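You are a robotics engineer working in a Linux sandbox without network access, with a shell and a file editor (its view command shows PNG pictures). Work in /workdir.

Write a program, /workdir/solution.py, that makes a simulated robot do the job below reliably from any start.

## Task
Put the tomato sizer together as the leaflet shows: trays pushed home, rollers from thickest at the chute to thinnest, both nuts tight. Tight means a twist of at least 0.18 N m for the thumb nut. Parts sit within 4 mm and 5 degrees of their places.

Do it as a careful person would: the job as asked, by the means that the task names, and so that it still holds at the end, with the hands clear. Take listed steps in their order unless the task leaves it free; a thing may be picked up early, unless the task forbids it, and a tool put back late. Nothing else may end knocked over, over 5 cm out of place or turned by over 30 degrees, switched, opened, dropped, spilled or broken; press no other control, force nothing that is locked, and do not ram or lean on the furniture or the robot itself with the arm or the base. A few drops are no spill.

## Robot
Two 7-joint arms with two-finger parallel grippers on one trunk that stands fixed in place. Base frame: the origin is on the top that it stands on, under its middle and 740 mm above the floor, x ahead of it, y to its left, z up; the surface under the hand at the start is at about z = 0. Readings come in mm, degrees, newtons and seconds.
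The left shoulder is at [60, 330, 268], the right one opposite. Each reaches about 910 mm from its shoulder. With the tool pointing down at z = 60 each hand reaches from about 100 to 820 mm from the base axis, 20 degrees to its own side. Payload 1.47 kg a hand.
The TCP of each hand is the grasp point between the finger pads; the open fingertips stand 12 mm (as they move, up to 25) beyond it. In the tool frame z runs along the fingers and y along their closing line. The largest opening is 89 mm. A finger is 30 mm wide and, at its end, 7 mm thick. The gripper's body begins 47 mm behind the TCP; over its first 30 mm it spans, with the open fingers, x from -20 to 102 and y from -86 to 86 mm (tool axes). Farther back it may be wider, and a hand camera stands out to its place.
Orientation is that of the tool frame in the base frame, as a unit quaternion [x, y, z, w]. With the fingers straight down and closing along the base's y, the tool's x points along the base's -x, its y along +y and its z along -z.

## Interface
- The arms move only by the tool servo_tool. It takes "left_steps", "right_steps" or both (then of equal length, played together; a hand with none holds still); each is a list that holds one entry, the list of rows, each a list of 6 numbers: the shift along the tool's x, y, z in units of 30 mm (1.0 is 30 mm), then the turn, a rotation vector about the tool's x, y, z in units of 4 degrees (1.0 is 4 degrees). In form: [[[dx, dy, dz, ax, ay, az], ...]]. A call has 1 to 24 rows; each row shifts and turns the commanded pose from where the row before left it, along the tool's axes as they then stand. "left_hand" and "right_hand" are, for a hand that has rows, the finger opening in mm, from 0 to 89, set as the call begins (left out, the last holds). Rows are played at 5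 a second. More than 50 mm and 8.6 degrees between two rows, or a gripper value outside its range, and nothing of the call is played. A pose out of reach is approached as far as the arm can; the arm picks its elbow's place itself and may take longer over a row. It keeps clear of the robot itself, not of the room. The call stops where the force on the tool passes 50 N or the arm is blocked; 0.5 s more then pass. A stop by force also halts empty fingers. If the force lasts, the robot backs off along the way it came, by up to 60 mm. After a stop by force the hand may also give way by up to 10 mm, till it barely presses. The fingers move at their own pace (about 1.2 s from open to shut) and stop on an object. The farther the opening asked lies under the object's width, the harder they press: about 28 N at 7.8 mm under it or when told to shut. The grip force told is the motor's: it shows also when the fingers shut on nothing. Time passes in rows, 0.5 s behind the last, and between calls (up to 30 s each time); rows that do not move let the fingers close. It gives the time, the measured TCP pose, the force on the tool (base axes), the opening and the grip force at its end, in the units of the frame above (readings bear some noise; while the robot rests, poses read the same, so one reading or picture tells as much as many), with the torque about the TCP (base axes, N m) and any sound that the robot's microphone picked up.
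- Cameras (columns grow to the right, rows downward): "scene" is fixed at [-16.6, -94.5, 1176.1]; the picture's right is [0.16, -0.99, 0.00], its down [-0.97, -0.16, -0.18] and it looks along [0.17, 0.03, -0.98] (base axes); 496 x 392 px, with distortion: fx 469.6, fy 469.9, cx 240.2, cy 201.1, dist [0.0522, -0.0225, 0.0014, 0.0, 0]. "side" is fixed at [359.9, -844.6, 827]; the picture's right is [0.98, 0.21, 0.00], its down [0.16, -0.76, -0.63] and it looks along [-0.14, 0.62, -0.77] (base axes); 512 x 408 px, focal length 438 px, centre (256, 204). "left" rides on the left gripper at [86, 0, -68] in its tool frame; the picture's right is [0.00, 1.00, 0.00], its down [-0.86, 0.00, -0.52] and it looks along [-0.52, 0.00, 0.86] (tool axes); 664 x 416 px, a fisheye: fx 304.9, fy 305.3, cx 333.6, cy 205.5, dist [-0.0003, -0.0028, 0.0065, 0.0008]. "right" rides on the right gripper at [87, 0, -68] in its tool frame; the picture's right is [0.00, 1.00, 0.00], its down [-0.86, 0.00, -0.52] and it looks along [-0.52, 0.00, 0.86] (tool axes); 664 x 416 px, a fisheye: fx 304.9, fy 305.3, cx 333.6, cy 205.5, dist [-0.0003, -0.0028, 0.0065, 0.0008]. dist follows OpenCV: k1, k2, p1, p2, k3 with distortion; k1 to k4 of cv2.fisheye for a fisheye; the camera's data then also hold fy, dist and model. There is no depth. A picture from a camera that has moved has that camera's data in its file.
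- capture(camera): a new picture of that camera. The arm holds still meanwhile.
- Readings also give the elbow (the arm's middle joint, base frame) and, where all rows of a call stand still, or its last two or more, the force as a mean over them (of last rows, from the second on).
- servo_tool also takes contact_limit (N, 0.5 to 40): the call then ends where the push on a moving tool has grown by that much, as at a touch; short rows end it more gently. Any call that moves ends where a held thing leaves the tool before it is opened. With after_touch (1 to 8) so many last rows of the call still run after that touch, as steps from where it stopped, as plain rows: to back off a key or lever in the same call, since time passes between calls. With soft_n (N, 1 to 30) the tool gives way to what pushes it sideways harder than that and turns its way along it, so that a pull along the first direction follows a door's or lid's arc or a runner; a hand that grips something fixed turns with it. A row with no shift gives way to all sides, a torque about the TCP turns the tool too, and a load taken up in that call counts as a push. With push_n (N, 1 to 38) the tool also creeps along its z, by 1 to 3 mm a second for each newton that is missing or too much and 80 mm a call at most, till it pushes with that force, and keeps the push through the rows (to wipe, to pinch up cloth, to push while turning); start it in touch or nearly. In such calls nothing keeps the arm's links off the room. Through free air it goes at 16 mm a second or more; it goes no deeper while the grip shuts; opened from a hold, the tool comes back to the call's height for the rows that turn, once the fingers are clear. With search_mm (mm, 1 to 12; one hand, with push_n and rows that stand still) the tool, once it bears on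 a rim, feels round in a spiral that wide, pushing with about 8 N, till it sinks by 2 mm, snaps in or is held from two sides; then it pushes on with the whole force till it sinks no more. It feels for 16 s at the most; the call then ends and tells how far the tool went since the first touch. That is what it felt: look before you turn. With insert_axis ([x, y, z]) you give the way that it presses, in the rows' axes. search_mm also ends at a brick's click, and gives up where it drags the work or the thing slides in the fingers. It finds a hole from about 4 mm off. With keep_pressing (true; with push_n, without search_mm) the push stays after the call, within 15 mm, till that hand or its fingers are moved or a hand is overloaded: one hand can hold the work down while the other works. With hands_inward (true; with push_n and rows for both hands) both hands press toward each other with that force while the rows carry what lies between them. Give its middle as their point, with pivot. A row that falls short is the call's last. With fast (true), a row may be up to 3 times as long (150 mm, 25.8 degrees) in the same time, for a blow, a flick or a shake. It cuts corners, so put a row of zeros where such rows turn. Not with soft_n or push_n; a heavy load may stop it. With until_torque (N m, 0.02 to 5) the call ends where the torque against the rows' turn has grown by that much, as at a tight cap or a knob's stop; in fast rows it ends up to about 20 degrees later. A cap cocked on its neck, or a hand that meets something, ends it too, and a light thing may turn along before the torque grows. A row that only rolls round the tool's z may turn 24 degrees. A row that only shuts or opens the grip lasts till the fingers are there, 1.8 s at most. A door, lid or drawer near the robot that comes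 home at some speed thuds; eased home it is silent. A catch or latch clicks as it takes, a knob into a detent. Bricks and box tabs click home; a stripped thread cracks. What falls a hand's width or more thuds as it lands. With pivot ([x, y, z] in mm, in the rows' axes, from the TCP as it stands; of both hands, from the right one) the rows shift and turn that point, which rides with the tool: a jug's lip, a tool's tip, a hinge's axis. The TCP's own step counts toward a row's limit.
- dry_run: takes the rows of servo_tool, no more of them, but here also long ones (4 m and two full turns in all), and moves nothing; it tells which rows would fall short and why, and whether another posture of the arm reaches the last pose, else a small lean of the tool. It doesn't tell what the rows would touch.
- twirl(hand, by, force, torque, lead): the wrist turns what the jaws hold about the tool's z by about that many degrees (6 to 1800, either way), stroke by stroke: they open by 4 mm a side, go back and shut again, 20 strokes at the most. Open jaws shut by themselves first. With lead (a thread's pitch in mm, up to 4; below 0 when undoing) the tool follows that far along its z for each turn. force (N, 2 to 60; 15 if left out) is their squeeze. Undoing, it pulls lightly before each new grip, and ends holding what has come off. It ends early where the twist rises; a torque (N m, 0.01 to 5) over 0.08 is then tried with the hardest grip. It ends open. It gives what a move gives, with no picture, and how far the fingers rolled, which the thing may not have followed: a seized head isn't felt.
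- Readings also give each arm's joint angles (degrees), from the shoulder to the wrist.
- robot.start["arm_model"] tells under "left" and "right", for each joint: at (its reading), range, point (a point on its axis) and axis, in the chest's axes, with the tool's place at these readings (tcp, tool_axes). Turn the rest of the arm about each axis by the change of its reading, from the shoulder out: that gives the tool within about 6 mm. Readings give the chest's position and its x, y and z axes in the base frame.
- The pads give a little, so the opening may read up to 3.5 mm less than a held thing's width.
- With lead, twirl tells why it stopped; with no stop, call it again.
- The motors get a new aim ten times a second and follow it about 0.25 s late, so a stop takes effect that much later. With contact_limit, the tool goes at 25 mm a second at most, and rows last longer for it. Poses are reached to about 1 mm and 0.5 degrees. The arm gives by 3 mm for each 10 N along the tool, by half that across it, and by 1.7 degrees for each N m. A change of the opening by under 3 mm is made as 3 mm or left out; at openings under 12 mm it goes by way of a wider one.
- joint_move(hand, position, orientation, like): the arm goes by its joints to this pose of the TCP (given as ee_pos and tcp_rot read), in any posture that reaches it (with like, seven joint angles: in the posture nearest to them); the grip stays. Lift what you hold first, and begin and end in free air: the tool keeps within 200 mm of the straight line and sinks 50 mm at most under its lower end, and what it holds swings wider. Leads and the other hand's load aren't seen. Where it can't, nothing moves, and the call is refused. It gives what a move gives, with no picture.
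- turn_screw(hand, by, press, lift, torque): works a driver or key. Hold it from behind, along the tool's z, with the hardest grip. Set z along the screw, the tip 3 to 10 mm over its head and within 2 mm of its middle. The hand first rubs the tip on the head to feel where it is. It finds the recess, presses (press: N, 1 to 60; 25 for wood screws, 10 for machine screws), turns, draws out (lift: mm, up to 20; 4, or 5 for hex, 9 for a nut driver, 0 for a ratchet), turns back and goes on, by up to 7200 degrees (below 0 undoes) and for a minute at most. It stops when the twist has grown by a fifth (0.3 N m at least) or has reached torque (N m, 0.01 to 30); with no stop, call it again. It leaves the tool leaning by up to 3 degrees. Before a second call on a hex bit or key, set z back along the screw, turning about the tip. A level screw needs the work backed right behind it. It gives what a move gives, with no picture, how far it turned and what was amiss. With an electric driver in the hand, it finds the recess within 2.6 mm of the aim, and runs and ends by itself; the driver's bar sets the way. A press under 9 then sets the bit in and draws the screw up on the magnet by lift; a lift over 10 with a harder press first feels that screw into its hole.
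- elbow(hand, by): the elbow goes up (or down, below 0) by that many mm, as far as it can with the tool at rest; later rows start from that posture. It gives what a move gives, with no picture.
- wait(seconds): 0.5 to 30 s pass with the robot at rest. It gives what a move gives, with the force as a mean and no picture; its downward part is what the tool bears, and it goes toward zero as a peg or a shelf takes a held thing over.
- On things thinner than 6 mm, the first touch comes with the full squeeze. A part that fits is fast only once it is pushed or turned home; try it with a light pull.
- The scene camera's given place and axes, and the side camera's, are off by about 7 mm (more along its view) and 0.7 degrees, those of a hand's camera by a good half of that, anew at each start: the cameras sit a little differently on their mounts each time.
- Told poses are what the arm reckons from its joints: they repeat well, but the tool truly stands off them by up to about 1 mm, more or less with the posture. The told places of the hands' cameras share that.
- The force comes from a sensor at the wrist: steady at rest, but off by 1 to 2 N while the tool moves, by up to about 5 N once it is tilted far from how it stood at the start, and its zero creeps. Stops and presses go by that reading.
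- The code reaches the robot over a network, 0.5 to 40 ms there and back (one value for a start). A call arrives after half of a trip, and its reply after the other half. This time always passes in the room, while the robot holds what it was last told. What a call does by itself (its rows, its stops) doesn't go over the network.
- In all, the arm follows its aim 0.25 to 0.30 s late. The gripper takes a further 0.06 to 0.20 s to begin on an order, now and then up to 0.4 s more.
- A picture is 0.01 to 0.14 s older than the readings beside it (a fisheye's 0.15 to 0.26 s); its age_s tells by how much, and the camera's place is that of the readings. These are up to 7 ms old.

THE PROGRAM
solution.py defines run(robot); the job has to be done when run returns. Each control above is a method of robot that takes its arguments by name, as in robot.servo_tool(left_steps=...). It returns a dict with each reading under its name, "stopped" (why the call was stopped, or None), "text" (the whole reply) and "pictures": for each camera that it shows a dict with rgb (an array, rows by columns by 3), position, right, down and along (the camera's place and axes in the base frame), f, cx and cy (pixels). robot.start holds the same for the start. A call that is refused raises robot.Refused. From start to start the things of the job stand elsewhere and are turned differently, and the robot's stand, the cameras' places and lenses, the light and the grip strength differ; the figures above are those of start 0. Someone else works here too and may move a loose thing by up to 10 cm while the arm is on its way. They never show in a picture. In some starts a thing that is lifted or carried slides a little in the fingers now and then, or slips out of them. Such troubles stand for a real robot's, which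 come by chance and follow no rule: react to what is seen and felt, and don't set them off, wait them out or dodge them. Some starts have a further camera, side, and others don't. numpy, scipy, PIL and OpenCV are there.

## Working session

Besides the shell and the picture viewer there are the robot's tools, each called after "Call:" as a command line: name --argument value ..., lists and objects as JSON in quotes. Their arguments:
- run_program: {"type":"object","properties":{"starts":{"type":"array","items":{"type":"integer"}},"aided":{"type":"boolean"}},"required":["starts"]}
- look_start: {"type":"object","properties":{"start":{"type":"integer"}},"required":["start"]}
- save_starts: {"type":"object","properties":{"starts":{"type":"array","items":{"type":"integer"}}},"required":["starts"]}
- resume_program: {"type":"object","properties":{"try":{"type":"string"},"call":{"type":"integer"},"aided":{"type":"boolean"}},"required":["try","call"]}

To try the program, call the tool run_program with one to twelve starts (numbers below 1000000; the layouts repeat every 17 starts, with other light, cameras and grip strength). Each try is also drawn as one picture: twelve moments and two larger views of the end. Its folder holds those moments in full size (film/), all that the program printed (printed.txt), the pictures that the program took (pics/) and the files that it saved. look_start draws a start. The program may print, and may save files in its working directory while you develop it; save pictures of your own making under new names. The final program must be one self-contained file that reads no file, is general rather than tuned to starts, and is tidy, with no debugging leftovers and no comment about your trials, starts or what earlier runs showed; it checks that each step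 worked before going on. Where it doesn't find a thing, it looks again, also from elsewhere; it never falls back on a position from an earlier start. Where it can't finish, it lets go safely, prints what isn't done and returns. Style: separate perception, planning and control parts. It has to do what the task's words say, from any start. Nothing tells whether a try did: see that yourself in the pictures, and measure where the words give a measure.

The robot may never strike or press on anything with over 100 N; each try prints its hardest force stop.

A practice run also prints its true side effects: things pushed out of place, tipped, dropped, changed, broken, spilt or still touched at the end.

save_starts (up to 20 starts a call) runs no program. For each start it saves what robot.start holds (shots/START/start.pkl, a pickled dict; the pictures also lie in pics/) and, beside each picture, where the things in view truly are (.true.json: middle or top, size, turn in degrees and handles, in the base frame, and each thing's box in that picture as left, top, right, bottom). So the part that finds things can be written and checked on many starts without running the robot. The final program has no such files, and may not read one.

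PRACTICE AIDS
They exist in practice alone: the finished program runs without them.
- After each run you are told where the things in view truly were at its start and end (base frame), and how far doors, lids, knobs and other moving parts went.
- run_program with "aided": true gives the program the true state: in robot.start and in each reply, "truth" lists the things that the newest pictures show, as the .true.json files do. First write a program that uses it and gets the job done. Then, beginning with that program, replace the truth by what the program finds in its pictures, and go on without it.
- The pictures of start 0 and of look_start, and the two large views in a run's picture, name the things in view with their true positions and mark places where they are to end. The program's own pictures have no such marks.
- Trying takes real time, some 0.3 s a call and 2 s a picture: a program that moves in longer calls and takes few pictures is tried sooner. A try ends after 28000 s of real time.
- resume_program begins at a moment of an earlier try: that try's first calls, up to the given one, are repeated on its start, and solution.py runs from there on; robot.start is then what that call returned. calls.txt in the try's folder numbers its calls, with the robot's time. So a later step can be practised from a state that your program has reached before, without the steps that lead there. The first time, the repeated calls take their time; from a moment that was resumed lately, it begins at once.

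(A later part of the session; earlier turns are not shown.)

```bash
cd /workdir && cat src/d_plan.py
```

```text
# =============================================================================
# Planning
# =============================================================================

OPEN, RELEASE = 89.0, 8.0
HOVER = 70.0
SWING_RADIUS = 280.0
STEEPEST = 63.0
SHOULDER_HEIGHT, WRIST, WRIST_OFFSET = 268.0, 247.0, 76.0
UPPER_ARM_LENGTH, FOREARM_LENGTH, FOREARM_KINK = 298.0, 351.0, 12.8
FOREARM = box_points(box((-55, 300), (-65, 65), (-65, 0)), 30)


@functools.cache
def hand_points(gap, spacing):
    return np.vstack([box_points(bounds, spacing) for bounds in gripper_boxes(gap)])


def arm_points(arm, tools, gap, spacing=7):
    """Points on the gripper and under the forearm, one set for each of some tool poses."""
    sets = []
    for tool in tools:
        wrist = apply(tool, [0, 0, -WRIST])
        sets.append(np.vstack([apply(tool, hand_points(round(gap), spacing)),
                               apply(shift(*wrist) @ turn(z=bearing(arm.shoulder - wrist[:2])), FOREARM)]))
    return np.array(sets)


def crowding(rooms):
    """The cost of passing solids at these distances."""
    return np.inf if rooms.min() < 1.0 else ((8.0 - rooms).clip(0) ** 2).sum() / 10


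def polar(arm, tool):
    """A tool pose as radius and azimuth from the shoulder, height, wrist angle and lean."""
    offset, (yaw, lean) = tool[:2, 3] - arm.shoulder, yaw_and_lean(tool)
    wrist = wrap(arm.sign * (yaw - bearing(offset)) + 180) - 180
    return np.r_[np.hypot(*offset), bearing(offset), tool[2, 3], wrist, lean]


def from_polar(arm, values):
    radius, azimuth, height, wrist, *lean = values
    position = apply(turn(z=azimuth), [radius, 0, height]) + [*arm.shoulder, 0]
    return shift(*position) @ turn(z=azimuth + arm.sign * wrist) @ turn(*lean) @ DOWN


def stretch_and_bend(arm, tool):
    """How far the wrist is from the shoulder, and the angle between forearm and fingers with the elbow up."""
    offset = apply(tool, [0, 0, -WRIST]) - [*arm.shoulder, SHOULDER_HEIGHT]
    outward = unit(offset * [1, 1, 0])
    fingers = np.arctan2(tool[2, 2], tool[:3, 2] @ outward)
    wrist = complex(offset @ outward, offset[2]) - WRIST_OFFSET * 1j * np.exp(1j * fingers)
    cosine = (FOREARM_LENGTH ** 2 + abs(wrist) ** 2 - UPPER_ARM_LENGTH ** 2) / (2 * FOREARM_LENGTH * abs(wrist))
    return abs(wrist), np.degrees(np.angle(wrist) - np.arccos(np.clip(cosine, -1, 1)) - fingers) - FOREARM_KINK


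def strain(arm, tool):
    """How awkward a tool pose is for an arm; infinite where it is plainly out of reach or would flip the wrist."""
    _, azimuth, _, wrist, *_ = polar(arm, tool)
    stretch, bend = stretch_and_bend(arm, tool)
    if not 70 < stretch < 640 or bend < -15 or abs(wrist + 180) > 170 or abs(azimuth) > 150 or slant(tool @ DOWN) > STEEPEST:
        return np.inf
    from_other_shoulder = np.linalg.norm(apply(tool, [0, 0, -WRIST])[:2] - arm.shoulder * [1, -1])
    excess = np.array([(185 - stretch) / 40, (stretch - 500) / 70, (12 - bend) / 10, (abs(wrist + 180) - 100) / 40,
                       (arm.sign * azimuth - 45) / 25, (330 - from_other_shoulder) / 60])
    return float((excess.clip(0) ** 2).sum())


def in_order(candidates, *further_costs):
    """Candidates (cost, item) from the cheapest on. The further costs are worked out only when needed."""
    heap = [(cost, k, 0, item) for k, (cost, item) in enumerate(candidates) if np.isfinite(cost)]
    heapq.heapify(heap)
    while heap:
        cost, k, done, item = heapq.heappop(heap)
        if done == len(further_costs):
            yield item
        elif np.isfinite(cost := cost + further_costs[done](item)):
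            heapq.heappush(heap, (cost, k, done + 1, item))


@dataclass(eq=False)
class Grasp:
    """A way to take a thing: the tool's pose in the thing's axes, the width held and the opening before."""
    thing: Thing
    hand: np.ndarray
    width: float
    opening: float
    cost: float

    @property
    def tool(self):
        return self.thing.pose @ self.hand

    @property
    def load(self):
        """The thing's points in the tool's axes."""
        return apply(inverse(self.hand), self.thing.kind.points)


def grasps(thing):
    """Grasps from above across a part's width, and across its height where it lies on its side."""
    kind, upright = thing.kind, slant(thing.pose) < 30
    places, depths, leans = {
        "tray": ((-22, -34, -10, 0, 28) if abs(thing.pose[2, 2]) > 0.7 else (-40, 40),
                 (6,) if thing.pose[2, 2] < -0.7 else (-2,), (0, 10, 20, 32)),
        "roller": ((0,) if thing.laid_out else (0, 22, -22), (-10, -4), (0, 14, 28)),
        "bar": ((0, -50, 50, -90, 90), (-2,) if upright else (3,), (0, 14)),
        "nut": ((0,), (-4,) if thing.lowest < 1 else (-4, 0, 3), (0, 15, 28))}[kind.family]
    stances = [(0, depth, lean, (depth - depths[0]) / 3 + (lean / 20) ** 2)
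               for depth in depths for lean in {*leans, *np.negative(leans)}]
    if kind is NUT and not upright:
        stances.append((7 if slant(thing.pose) > 135 else 1, -4, -55, 2.0))
    closings = [(1, turn(z=heading)[:3, 1]) for heading in range(0, 360, 20 if kind is NUT else 180)]
    closings += [(2, [0, 0, sign]) for sign in (-1, 1) if kind.family != "roller"]
    for (axis, closing), place in itertools.product(closings, places):
        closing, width = thing.pose[:3, :3] @ closing, kind.size[axis]
        if abs(closing[2]) > 0.5:
            continue
        axes = level_axes(apply(thing.pose, kind.middle + [place, 0, 0]), closing)
        for (ahead, depth, lean, cost), room in itertools.product(stances, (18, 9)):
            height = max(depth, 2.5 + 15 * abs(np.sin(np.radians(lean))) - axes[2, 3])
            tool = axes @ hand_pose([ahead, 0, height], 0, lean) @ shift(z=-tip_reach(width))
            cost += abs(place - places[0]) / 25 + (room < 18) * 0.7 + 20 * closing[2] ** 2
            yield Grasp(thing, inverse(thing.pose) @ tool, width, width + room, cost)


def rolled(tool):
    """Whether one finger is well below the other."""
    return abs(tool[2, 1]) > 0.6


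def slackening(tool):
    """How far the fingers open to let go."""
    return RELEASE / 2 if rolled(tool) else RELEASE


def quarter_turns(kind, pose):
    """How many quarter turns a part is from the right way up once it has settled."""
    return round(slant(kind.settled(pose)) / 90)


def outcomes(grasp):
    """Poses over the origin in which a held part can be let go, with their costs.

    A part that lies on a wrong side is also tipped, as far as it takes to make it fall on the next one.
    Tipped over a finger, it has to stand on the table with its edge, or it would swing back.
    """
    kind, pose = grasp.thing.kind, grasp.thing.kind.settled(grasp.thing.pose)
    poses, turns = [pose], quarter_turns(kind, pose)
    if turns:
        axis, angle = ((pose @ grasp.hand)[:3, 1], 90) if kind is NUT else (pose[:3, 0], 48 if turns == 1 else 58)
        poses += [turn(*sign * angle * axis) @ pose for sign in (-1, 1)]
    for pose in poses:
        pose = kind.laid(turn(z=-yaw_and_lean(pose @ grasp.hand)[0]) @ pose)
        tool = pose @ grasp.hand
        room = apply(tool, hand_points(round(grasp.width + slackening(tool)), 25))[:, 2].min()
        fall = max(0.0, (0.0 if rolled(tool) else 1.5) - room)
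        if fall <= (0 if rolled(tool) else 12) and slant(tool @ DOWN) < STEEPEST:
            yield 8 * quarter_turns(kind, pose) + fall / 4, shift(z=fall) @ pose


def fit_for_seating(kind, hand):
    """Bars have to be held near the middle, and nuts on the axis that they are turned about."""
    aside = np.linalg.norm(apply(hand, [0, 0, 17])[:2])
    if kind is NUT:
        return aside < 3 and slant(hand) > 174
    return kind is not BAR or aside < 9 and slant(hand) > 165


def ways_in(seat, skews):
    """The ways into a seat with their costs.

    To get past something in front of its bay, a tray may enter askew and straighten as its nose goes in.
    """
    home, family = seat.home, seat.kind.family
    if family == "tray":
        mouth = np.array([4 - WALL_OUTER, home[1, 3], 0])
        return [(abs(skew) / 2 + (rest - 67) / 8,
                 [about(mouth, turn(z=np.clip(skew, -most, most))) @ shift(-short, 0, height) @ home
                  for short, height, most in ((110, 12, 9), (110, 0, 9), (95, 0, 9), (85, 0, 4), (rest, 0, 0))])
                for skew in skews for rest in (67, 78)]
    if family == "nut":
        return [(0, [shift(z=z) @ home @ turn(z=heading - twist) for z, twist in ((16, 0), (0, 0), (0, 70), (0, 140))])
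                for heading in range(0, 360, 30)]
    return [(0, [shift(z=z) @ home @ turn(z=heading) for z in (34 if family == "roller" else 27, 0)]) for heading in (0, 180)]


@dataclass(eq=False)
class Transfer:
    """One arm takes a thing and brings it through the poses of way, to a seat or (None) aside."""
    arm: object
    grasp: Grasp
    seat: Seat
    way: list

    def tools(self):
        return [pose @ self.grasp.hand for pose in self.way]

    def thing(self):
        """The part where the arm now holds it."""
        return Thing(self.grasp.thing.kind, self.arm.pose @ inverse(self.grasp.hand))


def forward(arm, end):
    """Polar poses from one in the narrow room beside the mast straight forward into the open."""
    tool = from_polar(arm, end)
    if arm.sign * end[1] < 70 or tool[0, 3] > 190:
        return [end]
    way = [polar(arm, shift(x=x) @ tool) for x in np.linspace(0, 210 - tool[0, 3], 4)]
    return [np.r_[values[:3], end[3] + wrap(values[3] - end[3]), values[4:]] for values in way]


def detours(arm, first, last):
    """The corners of ways between two polar poses: round the shoulder, direct, and wide."""
    if np.abs(first - last)[[1, 3]].max() < 20:
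        return [[first, last]]
    bend = np.array([0, 25, 0, -25 * arm.sign, 0, 0]) * np.sign(last[1] - first[1])
    swing, wide = ([np.r_[max(end[0], SWING_RADIUS), end[1:]] for end in ends] for ends in ((first, last), (first + bend, last - bend)))
    return [[first, *corners, last] for corners in (swing, [], wide)]


def courses(arm, first, last):
    """Ways between two polar poses as lists of small steps, the best first."""
    plans, out, back = detours(arm, first, last), forward(arm, first), forward(arm, last)
    if len(plans) > 1 and len(out + back) > 2:
        plans = [out + corners + back[::-1] for corners in detours(arm, out[-1], back[-1])] + plans
    for corners in plans:
        course = [first]
        for a, b in zip(corners, corners[1:]):
            change = b - a
            count = int(max(np.hypot(change[0], change[2]) / 32, abs(change[1]) * max(a[0], b[0]) / 1800,
                            abs(change[1] + arm.sign * change[3]) / 6.5, np.linalg.norm(change[4:]) / 4.5) + 0.99)
            course += [a + change * (k + 1) / count for k in range(count)]
        yield course


class Planner:
    """Chooses arms, grasps and routes that keep clear of what the scene holds."""
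    LOW_AIR = np.eye(4), np.array([box((-999, 1999), (-1999, 1999), (-50, 35))])

    def __init__(self, scene):
        self.scene = scene

    def route(self, arm, start, end, grasp=None, roll=None):
        """Up, across and down, with the open hand or with a grasped thing; None if there is no clear way."""
        first, last = polar(arm, start), polar(arm, end)
        if roll is not None:
            first[3] = roll + wrap(first[3] - roll)
        solids = self.scene.solids(grasp and grasp.thing) + [self.LOW_AIR]
        best = np.inf, None
        for rank, course in enumerate(courses(arm, first, last)):
            for floor in range(max(70, int(min(first[2], last[2]))), 400, 25):
                effort = 2 * rank + (floor - min(first[2], last[2])) / 100
                if effort > best[0]:
                    break
                tools = [from_polar(arm, np.r_[values[:2], max(values[2], floor), values[3:]]) for values in course]
                rooms = distances(arm_points(arm, tools, grasp.width if grasp else OPEN, 25), solids, 20).min(axis=1)
                if grasp:
                    load = np.array([apply(tool, grasp.load[::2]) for tool in tools])
                    rooms = np.minimum(rooms, np.minimum(distances(load, solids, 20),
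                                                         distances(load, self.scene.columns, 8) + 12).min(axis=1))
                cost = effort + ((20 - rooms) ** 2).sum() / 20
                if rooms.min() > 3 and cost < best[0]:
                    best = cost, line(start, tools[0], 40) + tools[1:] + line(tools[-1], end, 40)
                if rooms.min() >= 20:
                    break
        return best[1]

    def viewpoints(self, arms, target, reach, pitches, yaws=range(0, 360, 30)):
        """Arms and tool poses from which the hand's camera sees a point from that far."""
        ahead = apply(HAND_CAMERA, [0, -0.15 * reach, reach])
        views = [(arm, hand_pose(target, yaw, pitch) @ shift(*-ahead), k + abs(wrap(yaw)) / 150)
                 for arm in arms for yaw in yaws for k, pitch in enumerate(pitches)]
        return in_order([(cost + strain(arm, tool) + arm.parked, (arm, tool)) for arm, tool, cost in views],
                        lambda view: crowding(clearances(arm_points(view[0], [view[1]], OPEN, 25), self.scene.solids(), 30) - 20))

    def way_out(self, thing):
        """The shift that frees a part from the bays of the sizer before it is lifted; mostly none."""
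        x, y, z = apply(inverse(self.scene.sizer), thing.points).T
        under = (abs(x) < WALL_OUTER + 2) & (abs(y) < BAY_EDGE) & (z < LINTEL) & (x.min() < -WALL_OUTER)
        return shift(*-np.max(x[under] + WALL_OUTER + 5, initial=0) * self.scene.sizer[:3, 0])

    def room_to_pick(self, arm, grasp):
        tools = [shift(z=height) @ grasp.tool for height in (0, 25, 50, HOVER)] + [self.way_out(grasp.thing) @ grasp.tool]
        points = arm_points(arm, tools, grasp.opening)
        return clearances(points, self.scene.solids(grasp.thing)) if points[..., 2].min() > 0.5 else np.zeros(1)

    def room_to_place(self, plan):
        scene, thing = self.scene, plan.grasp.thing
        solids = scene.fixtures() + [other.solid for other in (scene.loose if plan.seat else scene.things()) if other is not thing]
        rooms = clearances(arm_points(plan.arm, plan.tools(), plan.grasp.width + RELEASE), solids)
        part = np.vstack([apply(pose, thing.kind.points) for pose in plan.way])
        others = [solid for solid in solids if solid[1] is not SIZER_BOXES] + scene.columns
        return np.r_[rooms, clearances(part, others) + 1]

    def buried(self, thing):
        """Whether another loose part lies on a thing."""
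        above = np.vstack([thing.points + [0, 0, height] for height in (12, 24)])
        return clearances(above, [other.solid for other in self.scene.loose
                                  if other is not thing and other.middle[2] > thing.middle[2] + 3]).min() < -1

    def locked(self, seat):
        """Whether a fitted part can't leave its seat: a tight nut, and what lies under another fitted part."""
        fitted = self.scene.fitted
        return seat.kind is NUT or clearances(fitted[seat].points + [0, 0, 8], [
            thing.solid for other, thing in fitted.items() if other is not seat]).min() < 0

    def picking(self, arm, grasp):
        cost = 0.5 * arm.parked + strain(arm, grasp.tool) + 3 * alike(grasp.tool, arm.failed, 10)
        return cost + crowding(self.room_to_pick(arm, grasp)) + 30 * self.buried(grasp.thing) if np.isfinite(cost) else cost

    def placing(self, plan):
        cost = max(strain(plan.arm, tool) for tool in plan.tools())
        return cost + crowding(self.room_to_place(plan)) if np.isfinite(cost) else cost

    def to_seats(self, arms, seats, skews):
        """Transfers that bring a known part straight to one of the seats, by preference to the first."""
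        plans, picking = [], functools.cache(self.picking)
        for rank, seat in enumerate(seats):
            choice = [grasp for thing in self.scene.known(seat.kind) if thing.laid_out
                      for grasp in grasps(thing) if fit_for_seating(seat.kind, grasp.hand)]
            for arm, (cost, way) in itertools.product(arms, ways_in(seat, skews)):
                way = [arm.sizer @ pose for pose in way]
                plans += [(3.0 * rank + cost + grasp.cost, Transfer(arm, grasp, seat, way)) for grasp in choice]
        return in_order(plans, lambda plan: np.inf if strain(plan.arm, plan.grasp.tool) > 4 else picking(plan.arm, plan.grasp),
                        self.placing)

    def approaches(self):
        """The room that the parts still to be fitted need: before the empty bays, and on the sizer."""
        boxes = [box((-200, -60), seat.home[1, 3] + np.array([-38, 38]), (0, 60))
                 for seat in STEPS[0] if seat not in self.scene.fitted]
        return [(self.scene.sizer, np.array(boxes + [box((-70, 70), (-130, 130), (0, 200))]))]

    def free_spots(self, arms, thing):
        """Places on the table where a part is in nobody's way and easy to take again, the best first."""
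        kind, sizer = thing.kind, self.scene.sizer
        solids = self.scene.solids(thing) + self.scene.columns + self.approaches()
        spots = [sizer @ shift(*spot) @ turn(z=heading) for spot in level_grid((-280, 161), (-440, 441), 0, 40).reshape(-1, 3)
                 for heading in ((0,) if kind is NUT else (0, 90))]
        rooms = distances(np.array([apply(spot @ kind.sides[0], kind.points[::5]) for spot in spots]), solids, 80).min(axis=1)

        def easiest(arm, pose):
            return min(strain(arm, hand_pose([*pose[:2, 3], 40], yaw)) for yaw in (0, 120, 240))

        costs = [((80 - room) / 15 + distance(spot, thing.pose) / 200
                  + min(easiest(arm, spot) + easiest(arm, sizer) for arm in arms), spot)
                 for room, spot in zip(rooms, spots) if room > 30]
        return sorted(costs, key=lambda entry: entry[0])

    def aside(self, arms, options, holder=None):
        """Transfers that put a thing down on a free spot with one of the given grasps, nearer to the right way up."""
        kind, picking = options[0].thing.kind, functools.cache(self.picking)
        spots = [(cost, spot @ turn(z=heading)) for cost, spot in self.free_spots(arms, options[0].thing)[:10]
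                 for heading in range(0, 360, 45 if kind is NUT else 180)]

        def tipping_on(plan):
            """How hard it will be to tip the part further where it lands."""
            landed = Thing(kind, tidy_pose(kind, kind.settled(plan.way[-1])))
            turns = quarter_turns(kind, landed.pose)
            useful = [grasp for grasp in grasps(landed) if any(quarter_turns(kind, pose) < turns for _, pose in outcomes(grasp))
                      ] if turns else []
            return min([8.0 * turns] + [self.picking(arm, grasp) for grasp in useful for arm in arms])

        def transfers(arm, grasp, pose):
            return [(cost, Transfer(arm, grasp, None, [shift(z=z) @ spot @ pose for z in (90 if holder else 40, 0)])) for cost, spot in spots]

        holds = in_order([(grasp.cost + cost, (arm, grasp, pose)) for grasp in options for cost, pose in outcomes(grasp)
                          for arm in ([holder] if holder else arms)], lambda hold: 0.0 if holder else picking(*hold[:2]))
        for hold in holds:
            yield from itertools.islice(in_order(transfers(*hold), self.placing, tipping_on), 8 if holder else 3)

    def in_bay(self, tray, seat):
        """Whether a tray stands with its nose in its bay, so that it can be pushed home."""
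        offset = six_of(inverse(self.scene.sizer @ seat.home) @ tray.pose)
        return offset[0] > -100 and abs(offset[1]) < 8 and np.abs(offset[3:]).max() < 9

    def pushes(self, arms, tray, seat):
        """Arms, openings and tool poses that push a tray home by its end wall: astride its tab, or shut beside it."""
        plans = []
        for arm, (aside, gap), heading, lean in itertools.product(arms, ((0, 26), (23, 0), (-23, 0)), (0, 180), (12, 0, -12, -22)):
            home = arm.sizer @ seat.home
            ahead = (home - tray.pose)[:3, 3] @ home[:3, 0]
            start, near, end = (pose @ shift(-TRAY_HALF - out, aside, 14) @ turn(y=-tilt) @ shift(x=-15) @ hand_pose([0, 0, tip_reach(gap)], heading)
                                for pose, out, tilt in ((tray.pose, 8, lean), (home, min(15, ahead + 5), 12), (home, 0, 12)))
            tools = [shift(z=45) @ start, start, near, end]
            plans.append(((12 - lean) / 24 + (gap == 0) + 2 * arm.parked + max(strain(arm, tool) for tool in tools), (arm, gap, tools)))

        def room(plan):
            arm, gap, (above, start, near, end) = plan
            return crowding(clearances(arm_points(arm, [above, start, *line(start, near, 20), end], gap), self.scene.solids(tray)) + 1)

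        return in_order(plans, room)
```

```bash
cd /workdir && cat src/e_arm.py
```

```text
# =============================================================================
# Control
# =============================================================================

ROW_UNITS = np.array([30.0, 30.0, 30.0, 4.0, 4.0, 4.0])
MOST_ROWS = 24


class Setback(Exception):
    """A step didn't go as planned; the job goes on from what is then seen."""


class Stuck(Exception):
    """The job can't be finished."""


class Arm:
    """One arm with its readings, its commanded pose, its camera and its own fix on the sizer."""

    def __init__(self, robot, side):
        self.robot, self.side = robot, side
        self.sign = 1 if side == "right" else -1
        self.shoulder = np.array(robot.start["arm_model"][side]["point"][0][:2])
        self.mount, self.sizer, self.parked, self.rolled = None, None, False, 0.0
        self.missed, self.doubted, self.failed, self.dropped, self.bumps = [], [], [], False, 0
        self.read(robot.start)
        self.aim = self.pose

    def read(self, reply):
        self.reply = reply
        self.pose = shift(*reply[f"{self.side}_ee_pos"])
        self.pose[:3, :3] = Rotation.from_quat(reply[f"{self.side}_tcp_rot"]).as_matrix()
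        self.force = np.array(reply[f"{self.side}_contact_force"])
        self.gap = reply[f"{self.side}_finger_gap"]
        self.joints = np.array(reply[f"{self.side}_joint angles"])
        self.roll = -180 - self.joints[6]

    @property
    def twisted(self):
        """Whether the wrist has flipped over or the shoulder has wound itself up to a stop."""
        return self.joints[5] < 0 or (np.abs(self.joints[[0, 2, 4]]) > [172, 172, 110]).any()

    def steps(self, poses):
        rows = [(six_of(inverse(a) @ b) / ROW_UNITS).tolist() for a, b in zip([self.aim] + poses, poses)]
        return {f"{self.side}_steps": [rows]}

    def reaches(self, *legs):
        """Whether the arm can follow these lists of poses, one after the other."""
        share = (MOST_ROWS - sum(min(len(leg), 4) for leg in legs)) // max(1, sum(len(leg) > 4 for leg in legs)) + 4
        poses = [leg[k] for leg in legs
                 for k in np.unique(np.linspace(len(leg) - 1, 0, share, endpoint=False).round().astype(int)
                                    if len(leg) > share else np.arange(len(leg)))]
        if any(self.shuns(leg[-1]) for leg in legs):
            return False
        try:
            short = re.search(r"fall short: row (\d+)", self.robot.dry_run(**self.steps(poses))["text"])
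        except self.robot.Refused:
            return False
        if short:
            self.doubted.append(poses[int(short[1]) - 1])
        return not short

    def shuns(self, pose):
        """Whether a pose is close to one that the arm didn't reach, or that a dry run put in doubt."""
        return alike(pose, self.missed, 30) + alike(pose, self.doubted, 6) > 0

    def play(self, poses, grip=None, **options):
        """Moves through the poses. Returns why the move was stopped, or None; a lost part is a setback."""
        self.parked, self.doubted = False, []
        if grip is not None:
            options[f"{self.side}_hand"] = float(grip)
        for first in range(0, len(poses), MOST_ROWS):
            part = poses[first:first + MOST_ROWS]
            self.read(self.robot.servo_tool(**self.steps(part), **options))
            lag = six_of(inverse(self.pose) @ part[-1])
            slack = np.array([0.6, 0.6, 0.6, 0.33, 0.33, 0.33])
            self.aim = self.pose @ step(np.clip(lag, -slack, slack))
            if self.reply["stopped"] or "push_n" in options:
                self.aim = self.pose
                if "left the tool" in (self.reply["stopped"] or ""):
                    self.dropped = True
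                    raise Setback(f"the part slipped out of the {self.side} hand")
                return self.reply["stopped"]
            if np.abs(lag).max() > 8:
                self.missed.append(poses[-1])
                return "it fell short"
        return None

    def follow(self, poses, grip=None):
        """Moves through free air. Where that fails, the arm keeps away from the goal in future."""
        stopped = self.play(poses, grip)
        if stopped:
            if "short" not in stopped:
                self.missed.append(poses[-1])
                self.bumps += 1
            raise (Stuck if self.bumps > 2 else Setback)(f"the {self.side} arm didn't get through: {stopped}")

    def move(self, target, length=40.0, **options):
        return self.play(line(self.aim, target, length), **options)

    def rise(self, height, **options):
        return self.move(shift(z=height) @ self.aim, 20, **options)

    def grip(self, opening):
        self.play([self.aim], opening)

    def touch_down(self, target, beyond=4.0, force=3.0):
        """Lowers the tool till it bears. Returns how far above the target that was."""
        self.move(shift(z=-beyond) @ target, 2, contact_limit=force)
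        return self.pose[2, 3] - target[2, 3]

    def feel(self, force):
        """Presses down and feels round for the place where the held part sinks in."""
        down = self.aim[:3, :3].T @ [0, 0, -1]
        return self.play([self.aim] * 3, push_n=force, search_mm=4, insert_axis=down.tolist())

    def twirl(self, **options):
        self.read(self.robot.twirl(hand=self.side, **options))
        self.aim, self.rolled = self.pose, float(re.search(r"fingers rolled: (\S+)", self.reply["text"])[1])
        return self.reply["stopped"]

    def untwist(self, joints):
        """Changes to the posture nearest to these joint angles, keeping the tool's pose."""
        self.read(self.robot.joint_move(hand=self.side, position=self.aim[:3, 3].tolist(), like=joints,
                                        orientation=Rotation.from_matrix(self.aim[:3, :3]).as_quat().tolist()))
        self.aim = self.pose

    def look(self):
        self.read(self.robot.wait(seconds=0.5))
        picture = self.robot.capture(camera=self.side)["pictures"][self.side]
        if self.mount is None:
            self.mount = mount_by_fingers([View(picture, self.pose, self.gap, HAND_CAMERA)])
        return View(picture, self.pose, self.gap, self.mount)
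```

```bash
cd /workdir && sed -n 1,330p src/f_job.py
```

```text
class Job:
    """Finds the things, then fits one part after the other and checks each."""
    SURVEY = ((-170, -280), (90, -280), (90, 300), (-130, 300))
    SWEEP = ((-200, 0), (-60, -440), (170, -440), (0, -220), (0, 220), (200, 380), (-250, 180),
             (-250, -180), (-60, 430), (110, 0), (-250, -420), (-250, 400))
    ROUND_ABOUT = ((0, 30, -30), (-120, -90, -150), (120, 90, 150))
    PARKED_JOINTS = [-75, -15, 0, 115, 0, 80, 0]
    NUT_TORQUE = 0.3
    MOST_MOVES, MOST_SETBACKS = 60, 9

    def __init__(self, robot):
        self.robot = robot
        self.arms = [Arm(robot, side) for side in ("right", "left")]
        self.scene = Scene([arm.shoulder for arm in self.arms])
        self.planner = Planner(self.scene)
        self.held, self.jammed = None, set()

    @property
    def fitters(self):
        """The arms that have their own fix on the sizer."""
        return [arm for arm in self.arms if arm.sizer is not None]

    def waiting(self, seats=SEATS):
        return [seat for seat in seats if seat not in self.scene.fitted]

    def due(self):
        """The empty seats of the first step that isn't finished."""
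        return next(filter(None, map(self.waiting, STEPS)), [])

    # ---- moving about

    def way_to(self, arm, target, grasp=None):
        return self.planner.route(arm, arm.aim, target, grasp, arm.roll)

    def park(self, arm):
        if not arm.parked:
            spot = from_polar(arm, [330, -75 * arm.sign, 320, -180, 0, 0])
            above = shift(z=max(0.0, 320 - arm.aim[2, 3])) @ arm.aim
            arm.follow(self.way_to(arm, spot) or line(arm.aim, above, 40) + line(above, spot, 40), OPEN)
            arm.parked = True
            if np.abs(arm.joints - self.PARKED_JOINTS).max() > 80:
                arm.untwist(self.PARKED_JOINTS)
                dbg('  untwist', arm.side, arm.joints, arm.reply['stopped'])  # DEV

    def ready(self, arm, target, *legs):
        """The route to target, if the arm can follow it and then the further legs; else None."""
        for other in self.arms:
            if other is not arm or arm.twisted:
                self.park(other)
        route = self.way_to(arm, target)
        return route if route and arm.reaches(route, *legs) else None

    def view(self, arms, target, reach, pitches=(-25, -10, 10), **options):
        """A picture of a point by one of the hands; None if none of them gets there."""
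        for arm, tool in itertools.islice(self.planner.viewpoints(arms, target, reach, pitches, **options), 8):
            route = self.ready(arm, tool)
            if route:
                arm.follow(route, OPEN)
                return arm.look()
        return None

    def views_round(self, arms, target, reach, sides, pitches=(0, -12, 10, -25)):
        views = [self.view(arms, target, reach, pitches, yaws=yaws) for yaws in sides]
        return [view for view in views if view]

    # ---- finding things

    def fixed_views(self):
        for arm in self.arms:
            self.park(arm)
        return [View(self.robot.capture(camera=name)["pictures"][name])
                for name in self.robot.start["pictures"] if name not in ("left", "right")]

    def sizer_views(self):
        """Pictures that may show the sizer: those of the fixed cameras, then more and more from the hands."""
        yield from self.fixed_views()
        for arm, azimuth in itertools.product(self.arms, (20, -20, 55)):
            tool = from_polar(arm, [300, arm.sign * azimuth, 320, -30 if azimuth > 0 else -330, 0, 0])
            route = self.ready(arm, tool)
            if route:
                arm.follow(route, OPEN)
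                yield arm.look()

    def locate_sizer(self):
        for view in self.sizer_views():
            score, pose = find_sizer(view)
            if score > 0.5:
                self.scene.sizer = pose
                return
        raise Stuck("the sizer is nowhere to be seen")

    def locate_leaflet(self):
        for yaws in ((0,), (-25, 25), (-45, 45)):
            view = self.view(self.arms, apply(self.scene.sizer, [190, 0, 130]), 330, (20, 5), yaws=yaws)
            self.scene.leaflet = view and find_leaflet(view, self.scene.sizer)
            if self.scene.leaflet is not None:
                return

    def calibrate(self, arm):
        """Takes the arm's own fix on the sizer, and with it the mount of its camera."""
        views = self.views_round([arm], apply(self.scene.sizer, [0, 0, WALL_TOP]), 220,
                                 ((0, 30, -30), (-90, -60, -120), (90, 60, 120)), (-25, -10, 10))
        if not views:
            return
        mount = mount_by_fingers(views)
        views = [View(view.picture, view.tool, view.gap, mount) for view in views]
        _, rough = max(map(find_sizer, views), key=lambda found: found[0])
        for notches in (0, 1, -1):
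            mount, sizer, support = calibrate(views, rough @ shift(y=notches * (NOTCHES[0] - NOTCHES[1])))
            dbg('calibrate', arm.side, len(views), six_of(sizer), round(support, 2))  # DEV
            if support > 0.72:
                arm.mount, arm.sizer, self.scene.sizer = mount, sizer, sizer
                return

    def inspect(self, target, reach):
        view = self.view(self.fitters, target, reach) or self.view(self.arms, target, reach)
        if view:
            self.scene.notice(view)

    def examine(self, kind, target):
        """Looks at a place from three sides for a part that may lie any way."""
        views = self.views_round(self.fitters, target + [0, 0, 25], 190 + 0.5 * kind.size[0], self.ROUND_ABOUT)
        note('examine', kind=kind.name, target=target, scene=self.scene, views=len(views), mounts={a.side: a.mount for a in self.arms})  # DEV
        thing = len(views) > 1 and locate(views, kind, target, self.scene.cover(kind.colour))
        if thing and self.scene.within(thing.middle):
            self.scene.add(thing)
        for view in views:
            self.scene.notice(view)

    def survey(self):
        self.locate_sizer()
        self.locate_leaflet()
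        for arm in sorted(self.arms, key=lambda arm: arm.parked):
            self.calibrate(arm)
        if not self.fitters:
            raise Setback("no hand gets a clear view of the sizer")
        for x, y in self.SURVEY:
            self.inspect(apply(self.scene.sizer, [x, y, 0]), 400)
        dbg('known', len(self.scene.loose), self.scene.leaflet is not None, self.scene.rack_filled)  # DEV

    def follow_leads(self, kind, visited, most):
        """Looks closely at the likeliest places where a missing part's colour was seen."""
        scene = self.scene
        for _ in range(most):
            lead = next((lead for lead in scene.leads(kind)
                         if all(np.linalg.norm(lead - other) > 70 for other in visited)), None)
            if lead is None or not scene.missing(kind):
                return
            dbg('lead', kind.name, lead)  # DEV
            visited.append(lead)
            if kind.colour not in scene.upset:
                self.inspect(lead, 300)
            if scene.missing(kind):
                self.examine(kind, lead)

    def search(self, kind):
        """Looks about for the missing parts of a kind: by the hints, with the fixed cameras, then all over the table."""
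        scene, visited = self.scene, []
        self.follow_leads(kind, visited, 2)
        for place in (None, *self.SWEEP):
            if not scene.missing(kind):
                return
            scene.hints.clear()
            if place is None:
                for view in self.fixed_views():
                    scene.notice(view)
                if kind.colour in scene.upset:
                    scene.hint(kind, scene.sizer[:3, 3])
            else:
                self.inspect(apply(scene.sizer, [*place, 0]), 380)
            self.follow_leads(kind, visited, 3 if place is None else 1)

    def seen_in_seat(self, views, arm, seat):
        """Whether the views show a part in its seat. All but the trays are either home or far from it."""
        scene, home = self.scene, Thing(seat.kind, arm.sizer @ seat.home)
        if not views:
            return False
        thing = refit(views, home, 4, scene.cover(seat.kind.colour, scene.fitted.get(seat)), (3, 3, 2, 1, 1, 2))
        error = np.linalg.norm(thing.ends - home.ends, axis=1).max()
        dbg('  confirm' if len(views) == 1 else '  review', seat.name, six_of(inverse(home.pose) @ thing.pose), round(error, 1), round(thing.support, 2), round(thing.shown, 2))  # DEV
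        return thing.support > 0.45 and error < (4 if seat.kind.family == "tray" and len(views) > 1 else 8)

    def overview(self, arm):
        """Pictures of the sizer from three sides."""
        return self.views_round([arm], apply(arm.sizer, [-20, 0, 50]), 280, ((0, 20, -20), (-60, -80, -40), (60, 80, 40)))

    def review(self):
        """Looks at the sizer and sets right which seats count as filled."""
        scene, due = self.scene, self.due()
        arm = min(self.fitters, key=lambda arm: np.linalg.norm(arm.shoulder - scene.sizer[:2, 3]))
        views = self.overview(arm)
        note('review', side=arm.side, mount=arm.mount, sizer=arm.sizer, scene=scene, views=len(views))  # DEV
        for seat in reversed(SEATS) if len(views) > 1 else ():
            if seat in scene.fitted:
                if not self.planner.locked(seat) and not self.seen_in_seat(views, arm, seat):
                    print(f"The {seat.name} is out of its place.")
                    self.lose(seat.kind, scene.fitted.pop(seat).middle)
            elif seat in due and seat.kind.family in ("roller", "bar") and scene.missing(seat.kind):
                if self.seen_in_seat(views, arm, seat):
                    scene.fitted[seat] = Thing(seat.kind, arm.sizer @ seat.home)

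    def lose(self, kind, point):
        """Notes that a part lies near a point in a way that isn't known."""
        self.scene.upset.add(kind.colour)
        self.scene.hint(kind, point)

    # ---- taking and carrying

    def choose(self, plans):
        """Goes to look at the thing of the first plan that its arm can carry out, and gives that plan."""
        failures = collections.Counter()
        for plan in itertools.islice(plans, 300):
            arm, grasp, tools = plan.arm, plan.grasp, plan.tools()
            above = shift(z=HOVER) @ grasp.tool
            if failures[arm, grasp] > 2 or any(map(arm.shuns, [grasp.tool, above] + tools)):
                continue
            carry = self.planner.route(arm, above, tools[0], grasp)
            route = carry and self.ready(arm, above, [grasp.tool, above], carry, tools[1:])
            dbg('  try', arm.side, plan.seat.name if plan.seat else 'aside ' + grasp.thing.kind.name, polar(arm, grasp.tool).round(), polar(arm, tools[0]).round(), grasp.opening, bool(carry), bool(route))  # DEV
            if route:
                arm.follow(route, OPEN)
                return plan
            failures[arm, grasp] += 1
            if failures.total() > 80:
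                break
        return None

    def aim_at(self, plan):
        """Looks once more from just above the thing and moves the grasp to where it is."""
        arm, grasp, scene = plan.arm, plan.grasp, self.scene
        view, old = arm.look(), grasp.thing
        thing = refit([view], old, 7, scene.cover(old.kind.colour, old))
        dbg('  refit', old.kind.name, six_of(inverse(old.pose) @ thing.pose), round(thing.support, 2), round(thing.shown, 2))  # DEV
        if thing.support < 0.6 and (old.laid_out or scene.gone(view, old)):
            raise Setback(f"the {old.kind.name} isn't where it was")
        if thing.support >= 0.6:
            old.pose = thing.pose
        old.quality = np.inf
        scene.notice(view)
        if self.planner.room_to_pick(arm, grasp).min() < 0.3:
            raise Setback(f"there is no room to take the {thing.kind.name}")

    def pick(self, plan):
        arm, grasp, thing = plan.arm, plan.grasp, plan.grasp.thing
        try:
            self.aim_at(plan)
            arm.follow(line(arm.aim, shift(z=HOVER - 12) @ grasp.tool, 3), grasp.opening)
            if arm.move(grasp.tool, 3.5, contact_limit=6):
                if thing.laid_out or arm.pose[2, 3] - grasp.tool[2, 3] > 5:
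                    raise Setback(f"the fingers don't get down to the {thing.kind.name}")
                arm.rise(1.0)
                grasp.hand = inverse(thing.pose) @ arm.aim
            arm.grip(0)
            if abs(arm.gap - grasp.width) > 3:
                raise Setback(f"the fingers didn't close on the {thing.kind.name}")
            if plan.seat and thing.kind.family != "roller":
                self.check_hold(plan, lifted=False)
        except Setback:
            self.lose(thing.kind, thing.middle)
            arm.failed.append(grasp.tool)
            arm.grip(max(arm.gap, grasp.opening))
            raise
        finally:
            self.scene.forget(thing)
        self.held, arm.dropped = plan, False
        self.lift(plan, thing)

    def lift(self, plan, thing):
        """Raises the held part from where it lies. One that is caught on something is left there."""
        arm, low = plan.arm, plan.arm.aim
        free = self.planner.way_out(thing) @ low
        if "force" in (arm.play(path([low, free, shift(z=20) @ free], 5), contact_limit=12) or ""):
            arm.move(low, 4, contact_limit=12)
            self.lose(thing.kind, thing.middle)
            arm.failed.append(low)
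            self.release(plan)
            raise Setback(f"the {thing.kind.name} is caught on something")
        arm.follow(line(arm.aim, shift(z=HOVER) @ free, 15))

    def check_hold(self, plan, lifted=True):
        """Measures how the part now sits between the fingers."""
        arm, grasp = plan.arm, plan.grasp
        kind, view = grasp.thing.kind, arm.look()
        guess = arm.pose @ inverse(grasp.hand)
        if not lifted:
            guess[2, 3] = grasp.thing.pose[2, 3]
        thing = find_in_hand(view, Thing(kind, guess), Cover(self.scene.fixtures()[:2], []), lifted)
        dbg('  hold', six_of(shift(z=-17) @ inverse(arm.pose) @ thing.pose @ grasp.hand @ shift(z=17)), round(thing.support, 2), round(thing.marked, 2))  # DEV
        note('hold', kind=kind.name, side=arm.side, mount=arm.mount, hand=grasp.hand, fitted=thing.pose)  # DEV
        if abs(arm.gap - grasp.width) > 3 or thing.merit < 0.5 or kind is BAR and thing.marked < 0.35:
            raise Setback(f"the {kind.name} isn't seen as expected between the fingers")
        grasp.hand = inverse(thing.pose) @ arm.pose

    def carry(self, plan):
        route = self.way_to(plan.arm, plan.tools()[0], plan.grasp)
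        if not route:
            raise Setback(f"there is no clear way for the {plan.grasp.thing.kind.name}")
        inject(self, plan, route)  # DEV
        plan.arm.follow(route)

    def release(self, plan):
        """Lets go and draws the fingers up along their pads."""
        arm, self.held = plan.arm, None
        arm.grip(plan.grasp.width + slackening(arm.aim))
        clear = shift(*35 * level_axes([0, 0, 0], arm.aim[:3, 1])[:3, 2]) @ arm.aim
        arm.follow(line(arm.aim, clear, 12) + line(clear, shift(z=HOVER - 35) @ clear, 18))

    def put_down(self, plan):
        """Carries the held part to a free spot and leaves it there."""
        self.carry(plan)
        thing = Thing(plan.grasp.thing.kind, plan.way[-1])
        height = plan.arm.touch_down(plan.tools()[-1], beyond=4.0 * (thing.lowest < 0.1))
        self.release(plan)
        if thing.kind.colour in self.scene.upset or height > 4:
            self.lose(thing.kind, thing.middle)
        else:
            self.scene.add(thing)

    def put_away_held(self):
        """Puts the part in the hand on a free spot."""
        arm, grasp = self.held.arm, self.held.grasp
        self.lift(self.held, self.held.thing())
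        grasp.thing.pose = self.held.thing().pose
        for plan in itertools.islice(self.planner.aside(self.fitters, [grasp], holder=arm), 16):
            route = self.way_to(arm, plan.tools()[0], grasp)
            if route and arm.reaches(route, plan.tools()[1:]):
                return self.put_down(plan)
        raise Stuck(f"there is no free spot for the {grasp.thing.kind.name}")
```

```bash
cd /workdir && sed -n 330,570p src/f_job.py
```

```text
        raise Stuck(f"there is no free spot for the {grasp.thing.kind.name}")

    # ---- fitting

    def insert_tray(self, plan):
        """Sets a tray on the plate and slides it part of the way into its bay."""
        arm, (_, low, *inward) = plan.arm, plan.tools()
        height = arm.touch_down(low)
        dbg('  tray height', round(height, 1))  # DEV
        if abs(height) > 3.9:
            raise Setback("the tray didn't come down on the plate")
        for aside, lift in ((0, 0), (1.2, 0), (-1.2, 0), (0, 1.2), (0, -1.2)):
            way = [shift(*arm.sizer[:3, :3] @ [0, aside, height + lift]) @ tool for tool in (low, *inward)]
            arm.move(way[0], 4)
            if not arm.play(path(way, 3), contact_limit=9):
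                return
            dbg('  tray blocked', six_of(inverse(inward[-1]) @ arm.pose), arm.force)  # DEV
            passed = [tool for tool in way[1:] if (arm.pose - tool)[:3, 3] @ arm.sizer[:3, 0] > 0]
            if arm.play(path([arm.aim, *passed[::-1], way[0]], 3), contact_limit=20):
                break
        raise Setback("the tray doesn't go into its bay")

    def push_home(self, tray, seat):
        """Pushes a tray that stands in its bay till it meets the back wall. Gives the arm that did it."""
        hitches = 0
        for arm, gap, (above, start, near, home) in itertools.islice(self.planner.pushes(self.fitters, tray, seat), 24):
            route = self.ready(arm, above, [start, near, home])
            dbg('  push try', arm.side, gap, polar(arm, start).round(), bool(route))  # DEV
            if not route:
                continue
            arm.follow(route, gap)
            if arm.move(start, 3, contact_limit=6):
                arm.missed.append(start)
                arm.move(above, 10)
                hitches += 1
                if hitches < 3:
                    continue
                raise Setback(f"the fingers don't get down in front of the {seat.name}")
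            inward = arm.sizer[:3, 0]
            arm.move(near, 4, contact_limit=15)
            for force in (12, 25):
                arm.move(shift(*5 * inward) @ home, 2, contact_limit=force)
                short = (home - arm.pose)[:3, 3] @ inward
                dbg('  push', round(short, 1), arm.force, arm.reply['stopped'])  # DEV
                if short < 1.5:
                    break
            back = shift(*-min(15, np.linalg.norm((arm.aim - start)[:3, 3])) * inward) @ arm.aim
            arm.follow(line(arm.aim, back, 8) + line(back, shift(z=HOVER) @ back, 20))
            if short < 2.5:
                return arm
            break
        self.jammed.add(seat)
        raise Setback(f"the {seat.name} can't be pushed home")

    def lay_in(self, plan):
        """Lowers a roller into its notches or a bar over its stud and pins."""
        arm, home = plan.arm, plan.tools()[-1]
        height = arm.touch_down(home, force=4)
        dbg('  lay', round(height, 1), arm.force)  # DEV
        if height > 2.5:
            arm.feel(8)
            dbg('  feel', six_of(shift(*-home[:3, 3]) @ arm.pose)[:3], arm.reply['stopped'])  # DEV
        if arm.pose[2, 3] - home[2, 3] > 2.5:
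            raise Setback(f"the {plan.seat.name} doesn't go down")

    def start_thread(self, plan):
        """Turns a nut onto its stud till a light pull shows that it has caught."""
        arm, home = plan.arm, plan.tools()[1]
        height = arm.touch_down(home)
        dbg('  nut touch', round(height, 1), arm.force, (arm.pose - home)[:2, 3])  # DEV
        for _ in range(2):
            arm.play([arm.aim @ turn(z=20 * k) for k in range(8)], push_n=5)
            bearing_at = arm.pose[2, 3]  # DEV
            caught = arm.move(shift(z=6) @ arm.aim, 1, contact_limit=4)
            dbg('  nut start', round(bearing_at - home[2, 3], 1), round(arm.pose[2, 3] - home[2, 3], 1), arm.force, caught)  # DEV
            if caught:
                arm.play([arm.aim] * 2, push_n=3)
                return
            arm.play([arm.aim @ turn(z=-20 * k) for k in range(8)])
            arm.touch_down(home)
            arm.feel(8)
            dbg('  feel', six_of(shift(*-home[:3, 3]) @ arm.pose)[:3], arm.reply['stopped'])  # DEV
        raise Setback(f"the {plan.seat.name} doesn't catch its thread")

    def screw_on(self, plan):
        """Runs a nut down till it is tight on the bar. One that jams in its first turns is taken off again."""
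        arm, turned = plan.arm, 0.0
        home = plan.tools()[1]  # DEV
        self.start_thread(plan)
        for _ in range(8):
            stopped = arm.twirl(by=1440, lead=1.0, torque=self.NUT_TORQUE)
            turned += arm.rolled
            dbg('  twirl', (arm.pose - home)[:3, 3], turned, stopped)  # DEV
            if "torque asked" in (stopped or ""):
                if turned > 4 * 360:
                    return
                break
        for _ in range(4):
            if arm.twirl(by=-1440, lead=-1.0, torque=3 * self.NUT_TORQUE) and abs(arm.gap - plan.grasp.width) < 3:
                break
        raise Setback(f"the {plan.seat.name} didn't turn tight")

    def fit_part(self, plan):
        arm, seat, kind = plan.arm, plan.seat, plan.seat.kind
        self.carry(plan)
        self.check_hold(plan)
        if not fit_for_seating(kind, plan.grasp.hand) or self.planner.room_to_place(plan).min() < -1:
            raise Setback(f"the {kind.name} has slid in the fingers")
        arm.follow(line(arm.aim, plan.tools()[0], 5))
        {"tray": self.insert_tray, "nut": self.screw_on}.get(kind.family, self.lay_in)(plan)
        self.finish(seat, plan.thing(), plan)

    def finish(self, seat, thing, plan=None):
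        """Lets go of a part that is in its seat or (a tray) on its way in, and makes sure that it ends up home."""
        try:
            if plan:
                self.release(plan)
            arm = self.push_home(thing, seat) if seat.kind.family == "tray" else plan.arm
            arm.grip(OPEN)
            if not self.seen_in_seat([arm.look()], arm, seat) and not self.seen_in_seat(self.overview(arm), arm, seat):
                raise Setback(f"the {seat.name} isn't seen in its place")
        except Setback:
            self.lose(thing.kind, thing.middle)
            raise
        self.scene.fitted[seat] = Thing(seat.kind, arm.sizer @ seat.home)

    # ---- the whole job

    def transfers(self, seats):
        """What to do next, in groups by preference: fit a part, clear the way for it, or lay it better."""
        planner, arms, loose = self.planner, self.fitters, self.scene.loose

        def aside(things):
            return (planner.aside(arms, list(grasps(thing))) for thing in things)

        in_the_way = [thing for thing in loose if clearances(thing.points, planner.approaches()).min() < 0]
        yield from aside(thing for thing in loose if not thing.laid_out and thing.lowest > 1)
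        yield planner.to_seats(arms, seats, skews=(0, 3, -3))
        yield from aside(thing for thing in in_the_way if thing.lowest < 5)
        if seats[0].kind.family == "tray":
            yield planner.to_seats(arms, seats, skews=(6, -6, 9, -9))
        yield from aside(thing for thing in in_the_way if thing.lowest >= 5)
        yield from aside(thing for thing in loose if any(thing.kind is seat.kind for seat in seats))

    def advance(self):
        """Makes the next move of the first step that isn't finished."""
        seats = self.due()
        for seat in seats:
            if self.scene.missing(seat.kind):
                self.search(seat.kind)
        seats = seats if seats[0].kind.family == "tray" else seats[:1]
        for seat in seats:
            for thing in self.scene.known(seat.kind):
                if thing.kind.family == "tray" and self.planner.in_bay(thing, seat) and seat not in self.jammed:
                    self.scene.forget(thing)
                    return self.finish(seat, thing)
        wanted = [thing for seat in seats for thing in self.scene.known(seat.kind)]
        if not wanted:
            raise Stuck(f"the {seats[0].kind.name} is nowhere to be seen")
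        plan = next(filter(None, map(self.choose, self.transfers(seats))), None)
        if not plan:
            for thing in wanted:
                self.scene.forget(thing)
                self.lose(thing.kind, thing.middle)
            raise Setback(f"no hand can take the {wanted[0].kind.name}")
        dbg('PLAN', plan.seat.name if plan.seat else 'aside', plan.arm.side, plan.arm.reply['time'])  # DEV
        self.pick(plan)
        self.jammed = {seat for seat in self.jammed if seat.kind is not plan.grasp.thing.kind}
        if plan.seat:
            self.fit_part(plan)
        else:
            self.put_down(plan)

    def recover(self):
        """Frees the hands after a setback and sees what has become of the part."""
        plan = self.held
        if plan and abs(plan.arm.gap - plan.grasp.width) < 3 and not plan.arm.dropped:
            self.put_away_held()
        elif plan:
            self.held = None
            self.lose(plan.grasp.thing.kind, plan.thing().middle)
            dbg('  LOST at', apply(inverse(self.scene.sizer), plan.arm.pose[:3, 3]), 'from', apply(inverse(self.scene.sizer), plan.grasp.thing.pose[:3, 3]))  # DEV
        for arm in self.arms:
            if not arm.parked:
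                if arm.gap > 5:
                    arm.grip(min(OPEN, arm.gap + RELEASE))
                arm.rise(max(0.0, 170 - arm.pose[2, 3]))
                arm.grip(OPEN)
        if plan and plan.arm.dropped: where(self, plan.grasp.thing.kind)  # DEV
        if self.fitters and self.scene.hints and distance(self.scene.hints[0][1], self.scene.sizer) < 170:
            self.review()

    def assemble(self):
        surveyed, troubled, setbacks = False, False, collections.Counter()
        for _ in range(self.MOST_MOVES):
            try:
                if troubled:
                    self.recover()
                    troubled = False
                if not surveyed:
                    self.survey()
                    surveyed = True
                if self.waiting():
                    self.advance()
                if not self.waiting():
                    self.review()
                    if not self.waiting():
                        return
            except (Setback, self.robot.Refused) as setback:
                setbacks[len(self.scene.fitted)] += 1
                if max(setbacks.values()) > self.MOST_SETBACKS:
                    raise
                print(f"Trying again: {setback}.")
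                troubled = True
        raise Stuck("it takes too many tries")

    def withdraw(self):
        """Sets down what is still held, straight below, and parks both arms."""
        if self.held:
            arm = self.held.arm
            arm.touch_down(shift(z=-arm.pose[2, 3]) @ arm.pose)
            self.release(self.held)
        for arm in self.arms:
            self.park(arm)

    def run(self):
        for task in (self.assemble, self.withdraw):
            try:
                task()
            except (Stuck, Setback, self.robot.Refused) as trouble:
                print(f"Giving up: {trouble}.")
        missing = ", ".join(seat.name for seat in self.waiting())
        print(f"Not done: {missing}." if missing else "The sizer is put together.")


def run(robot):
    Job(robot).run()
```

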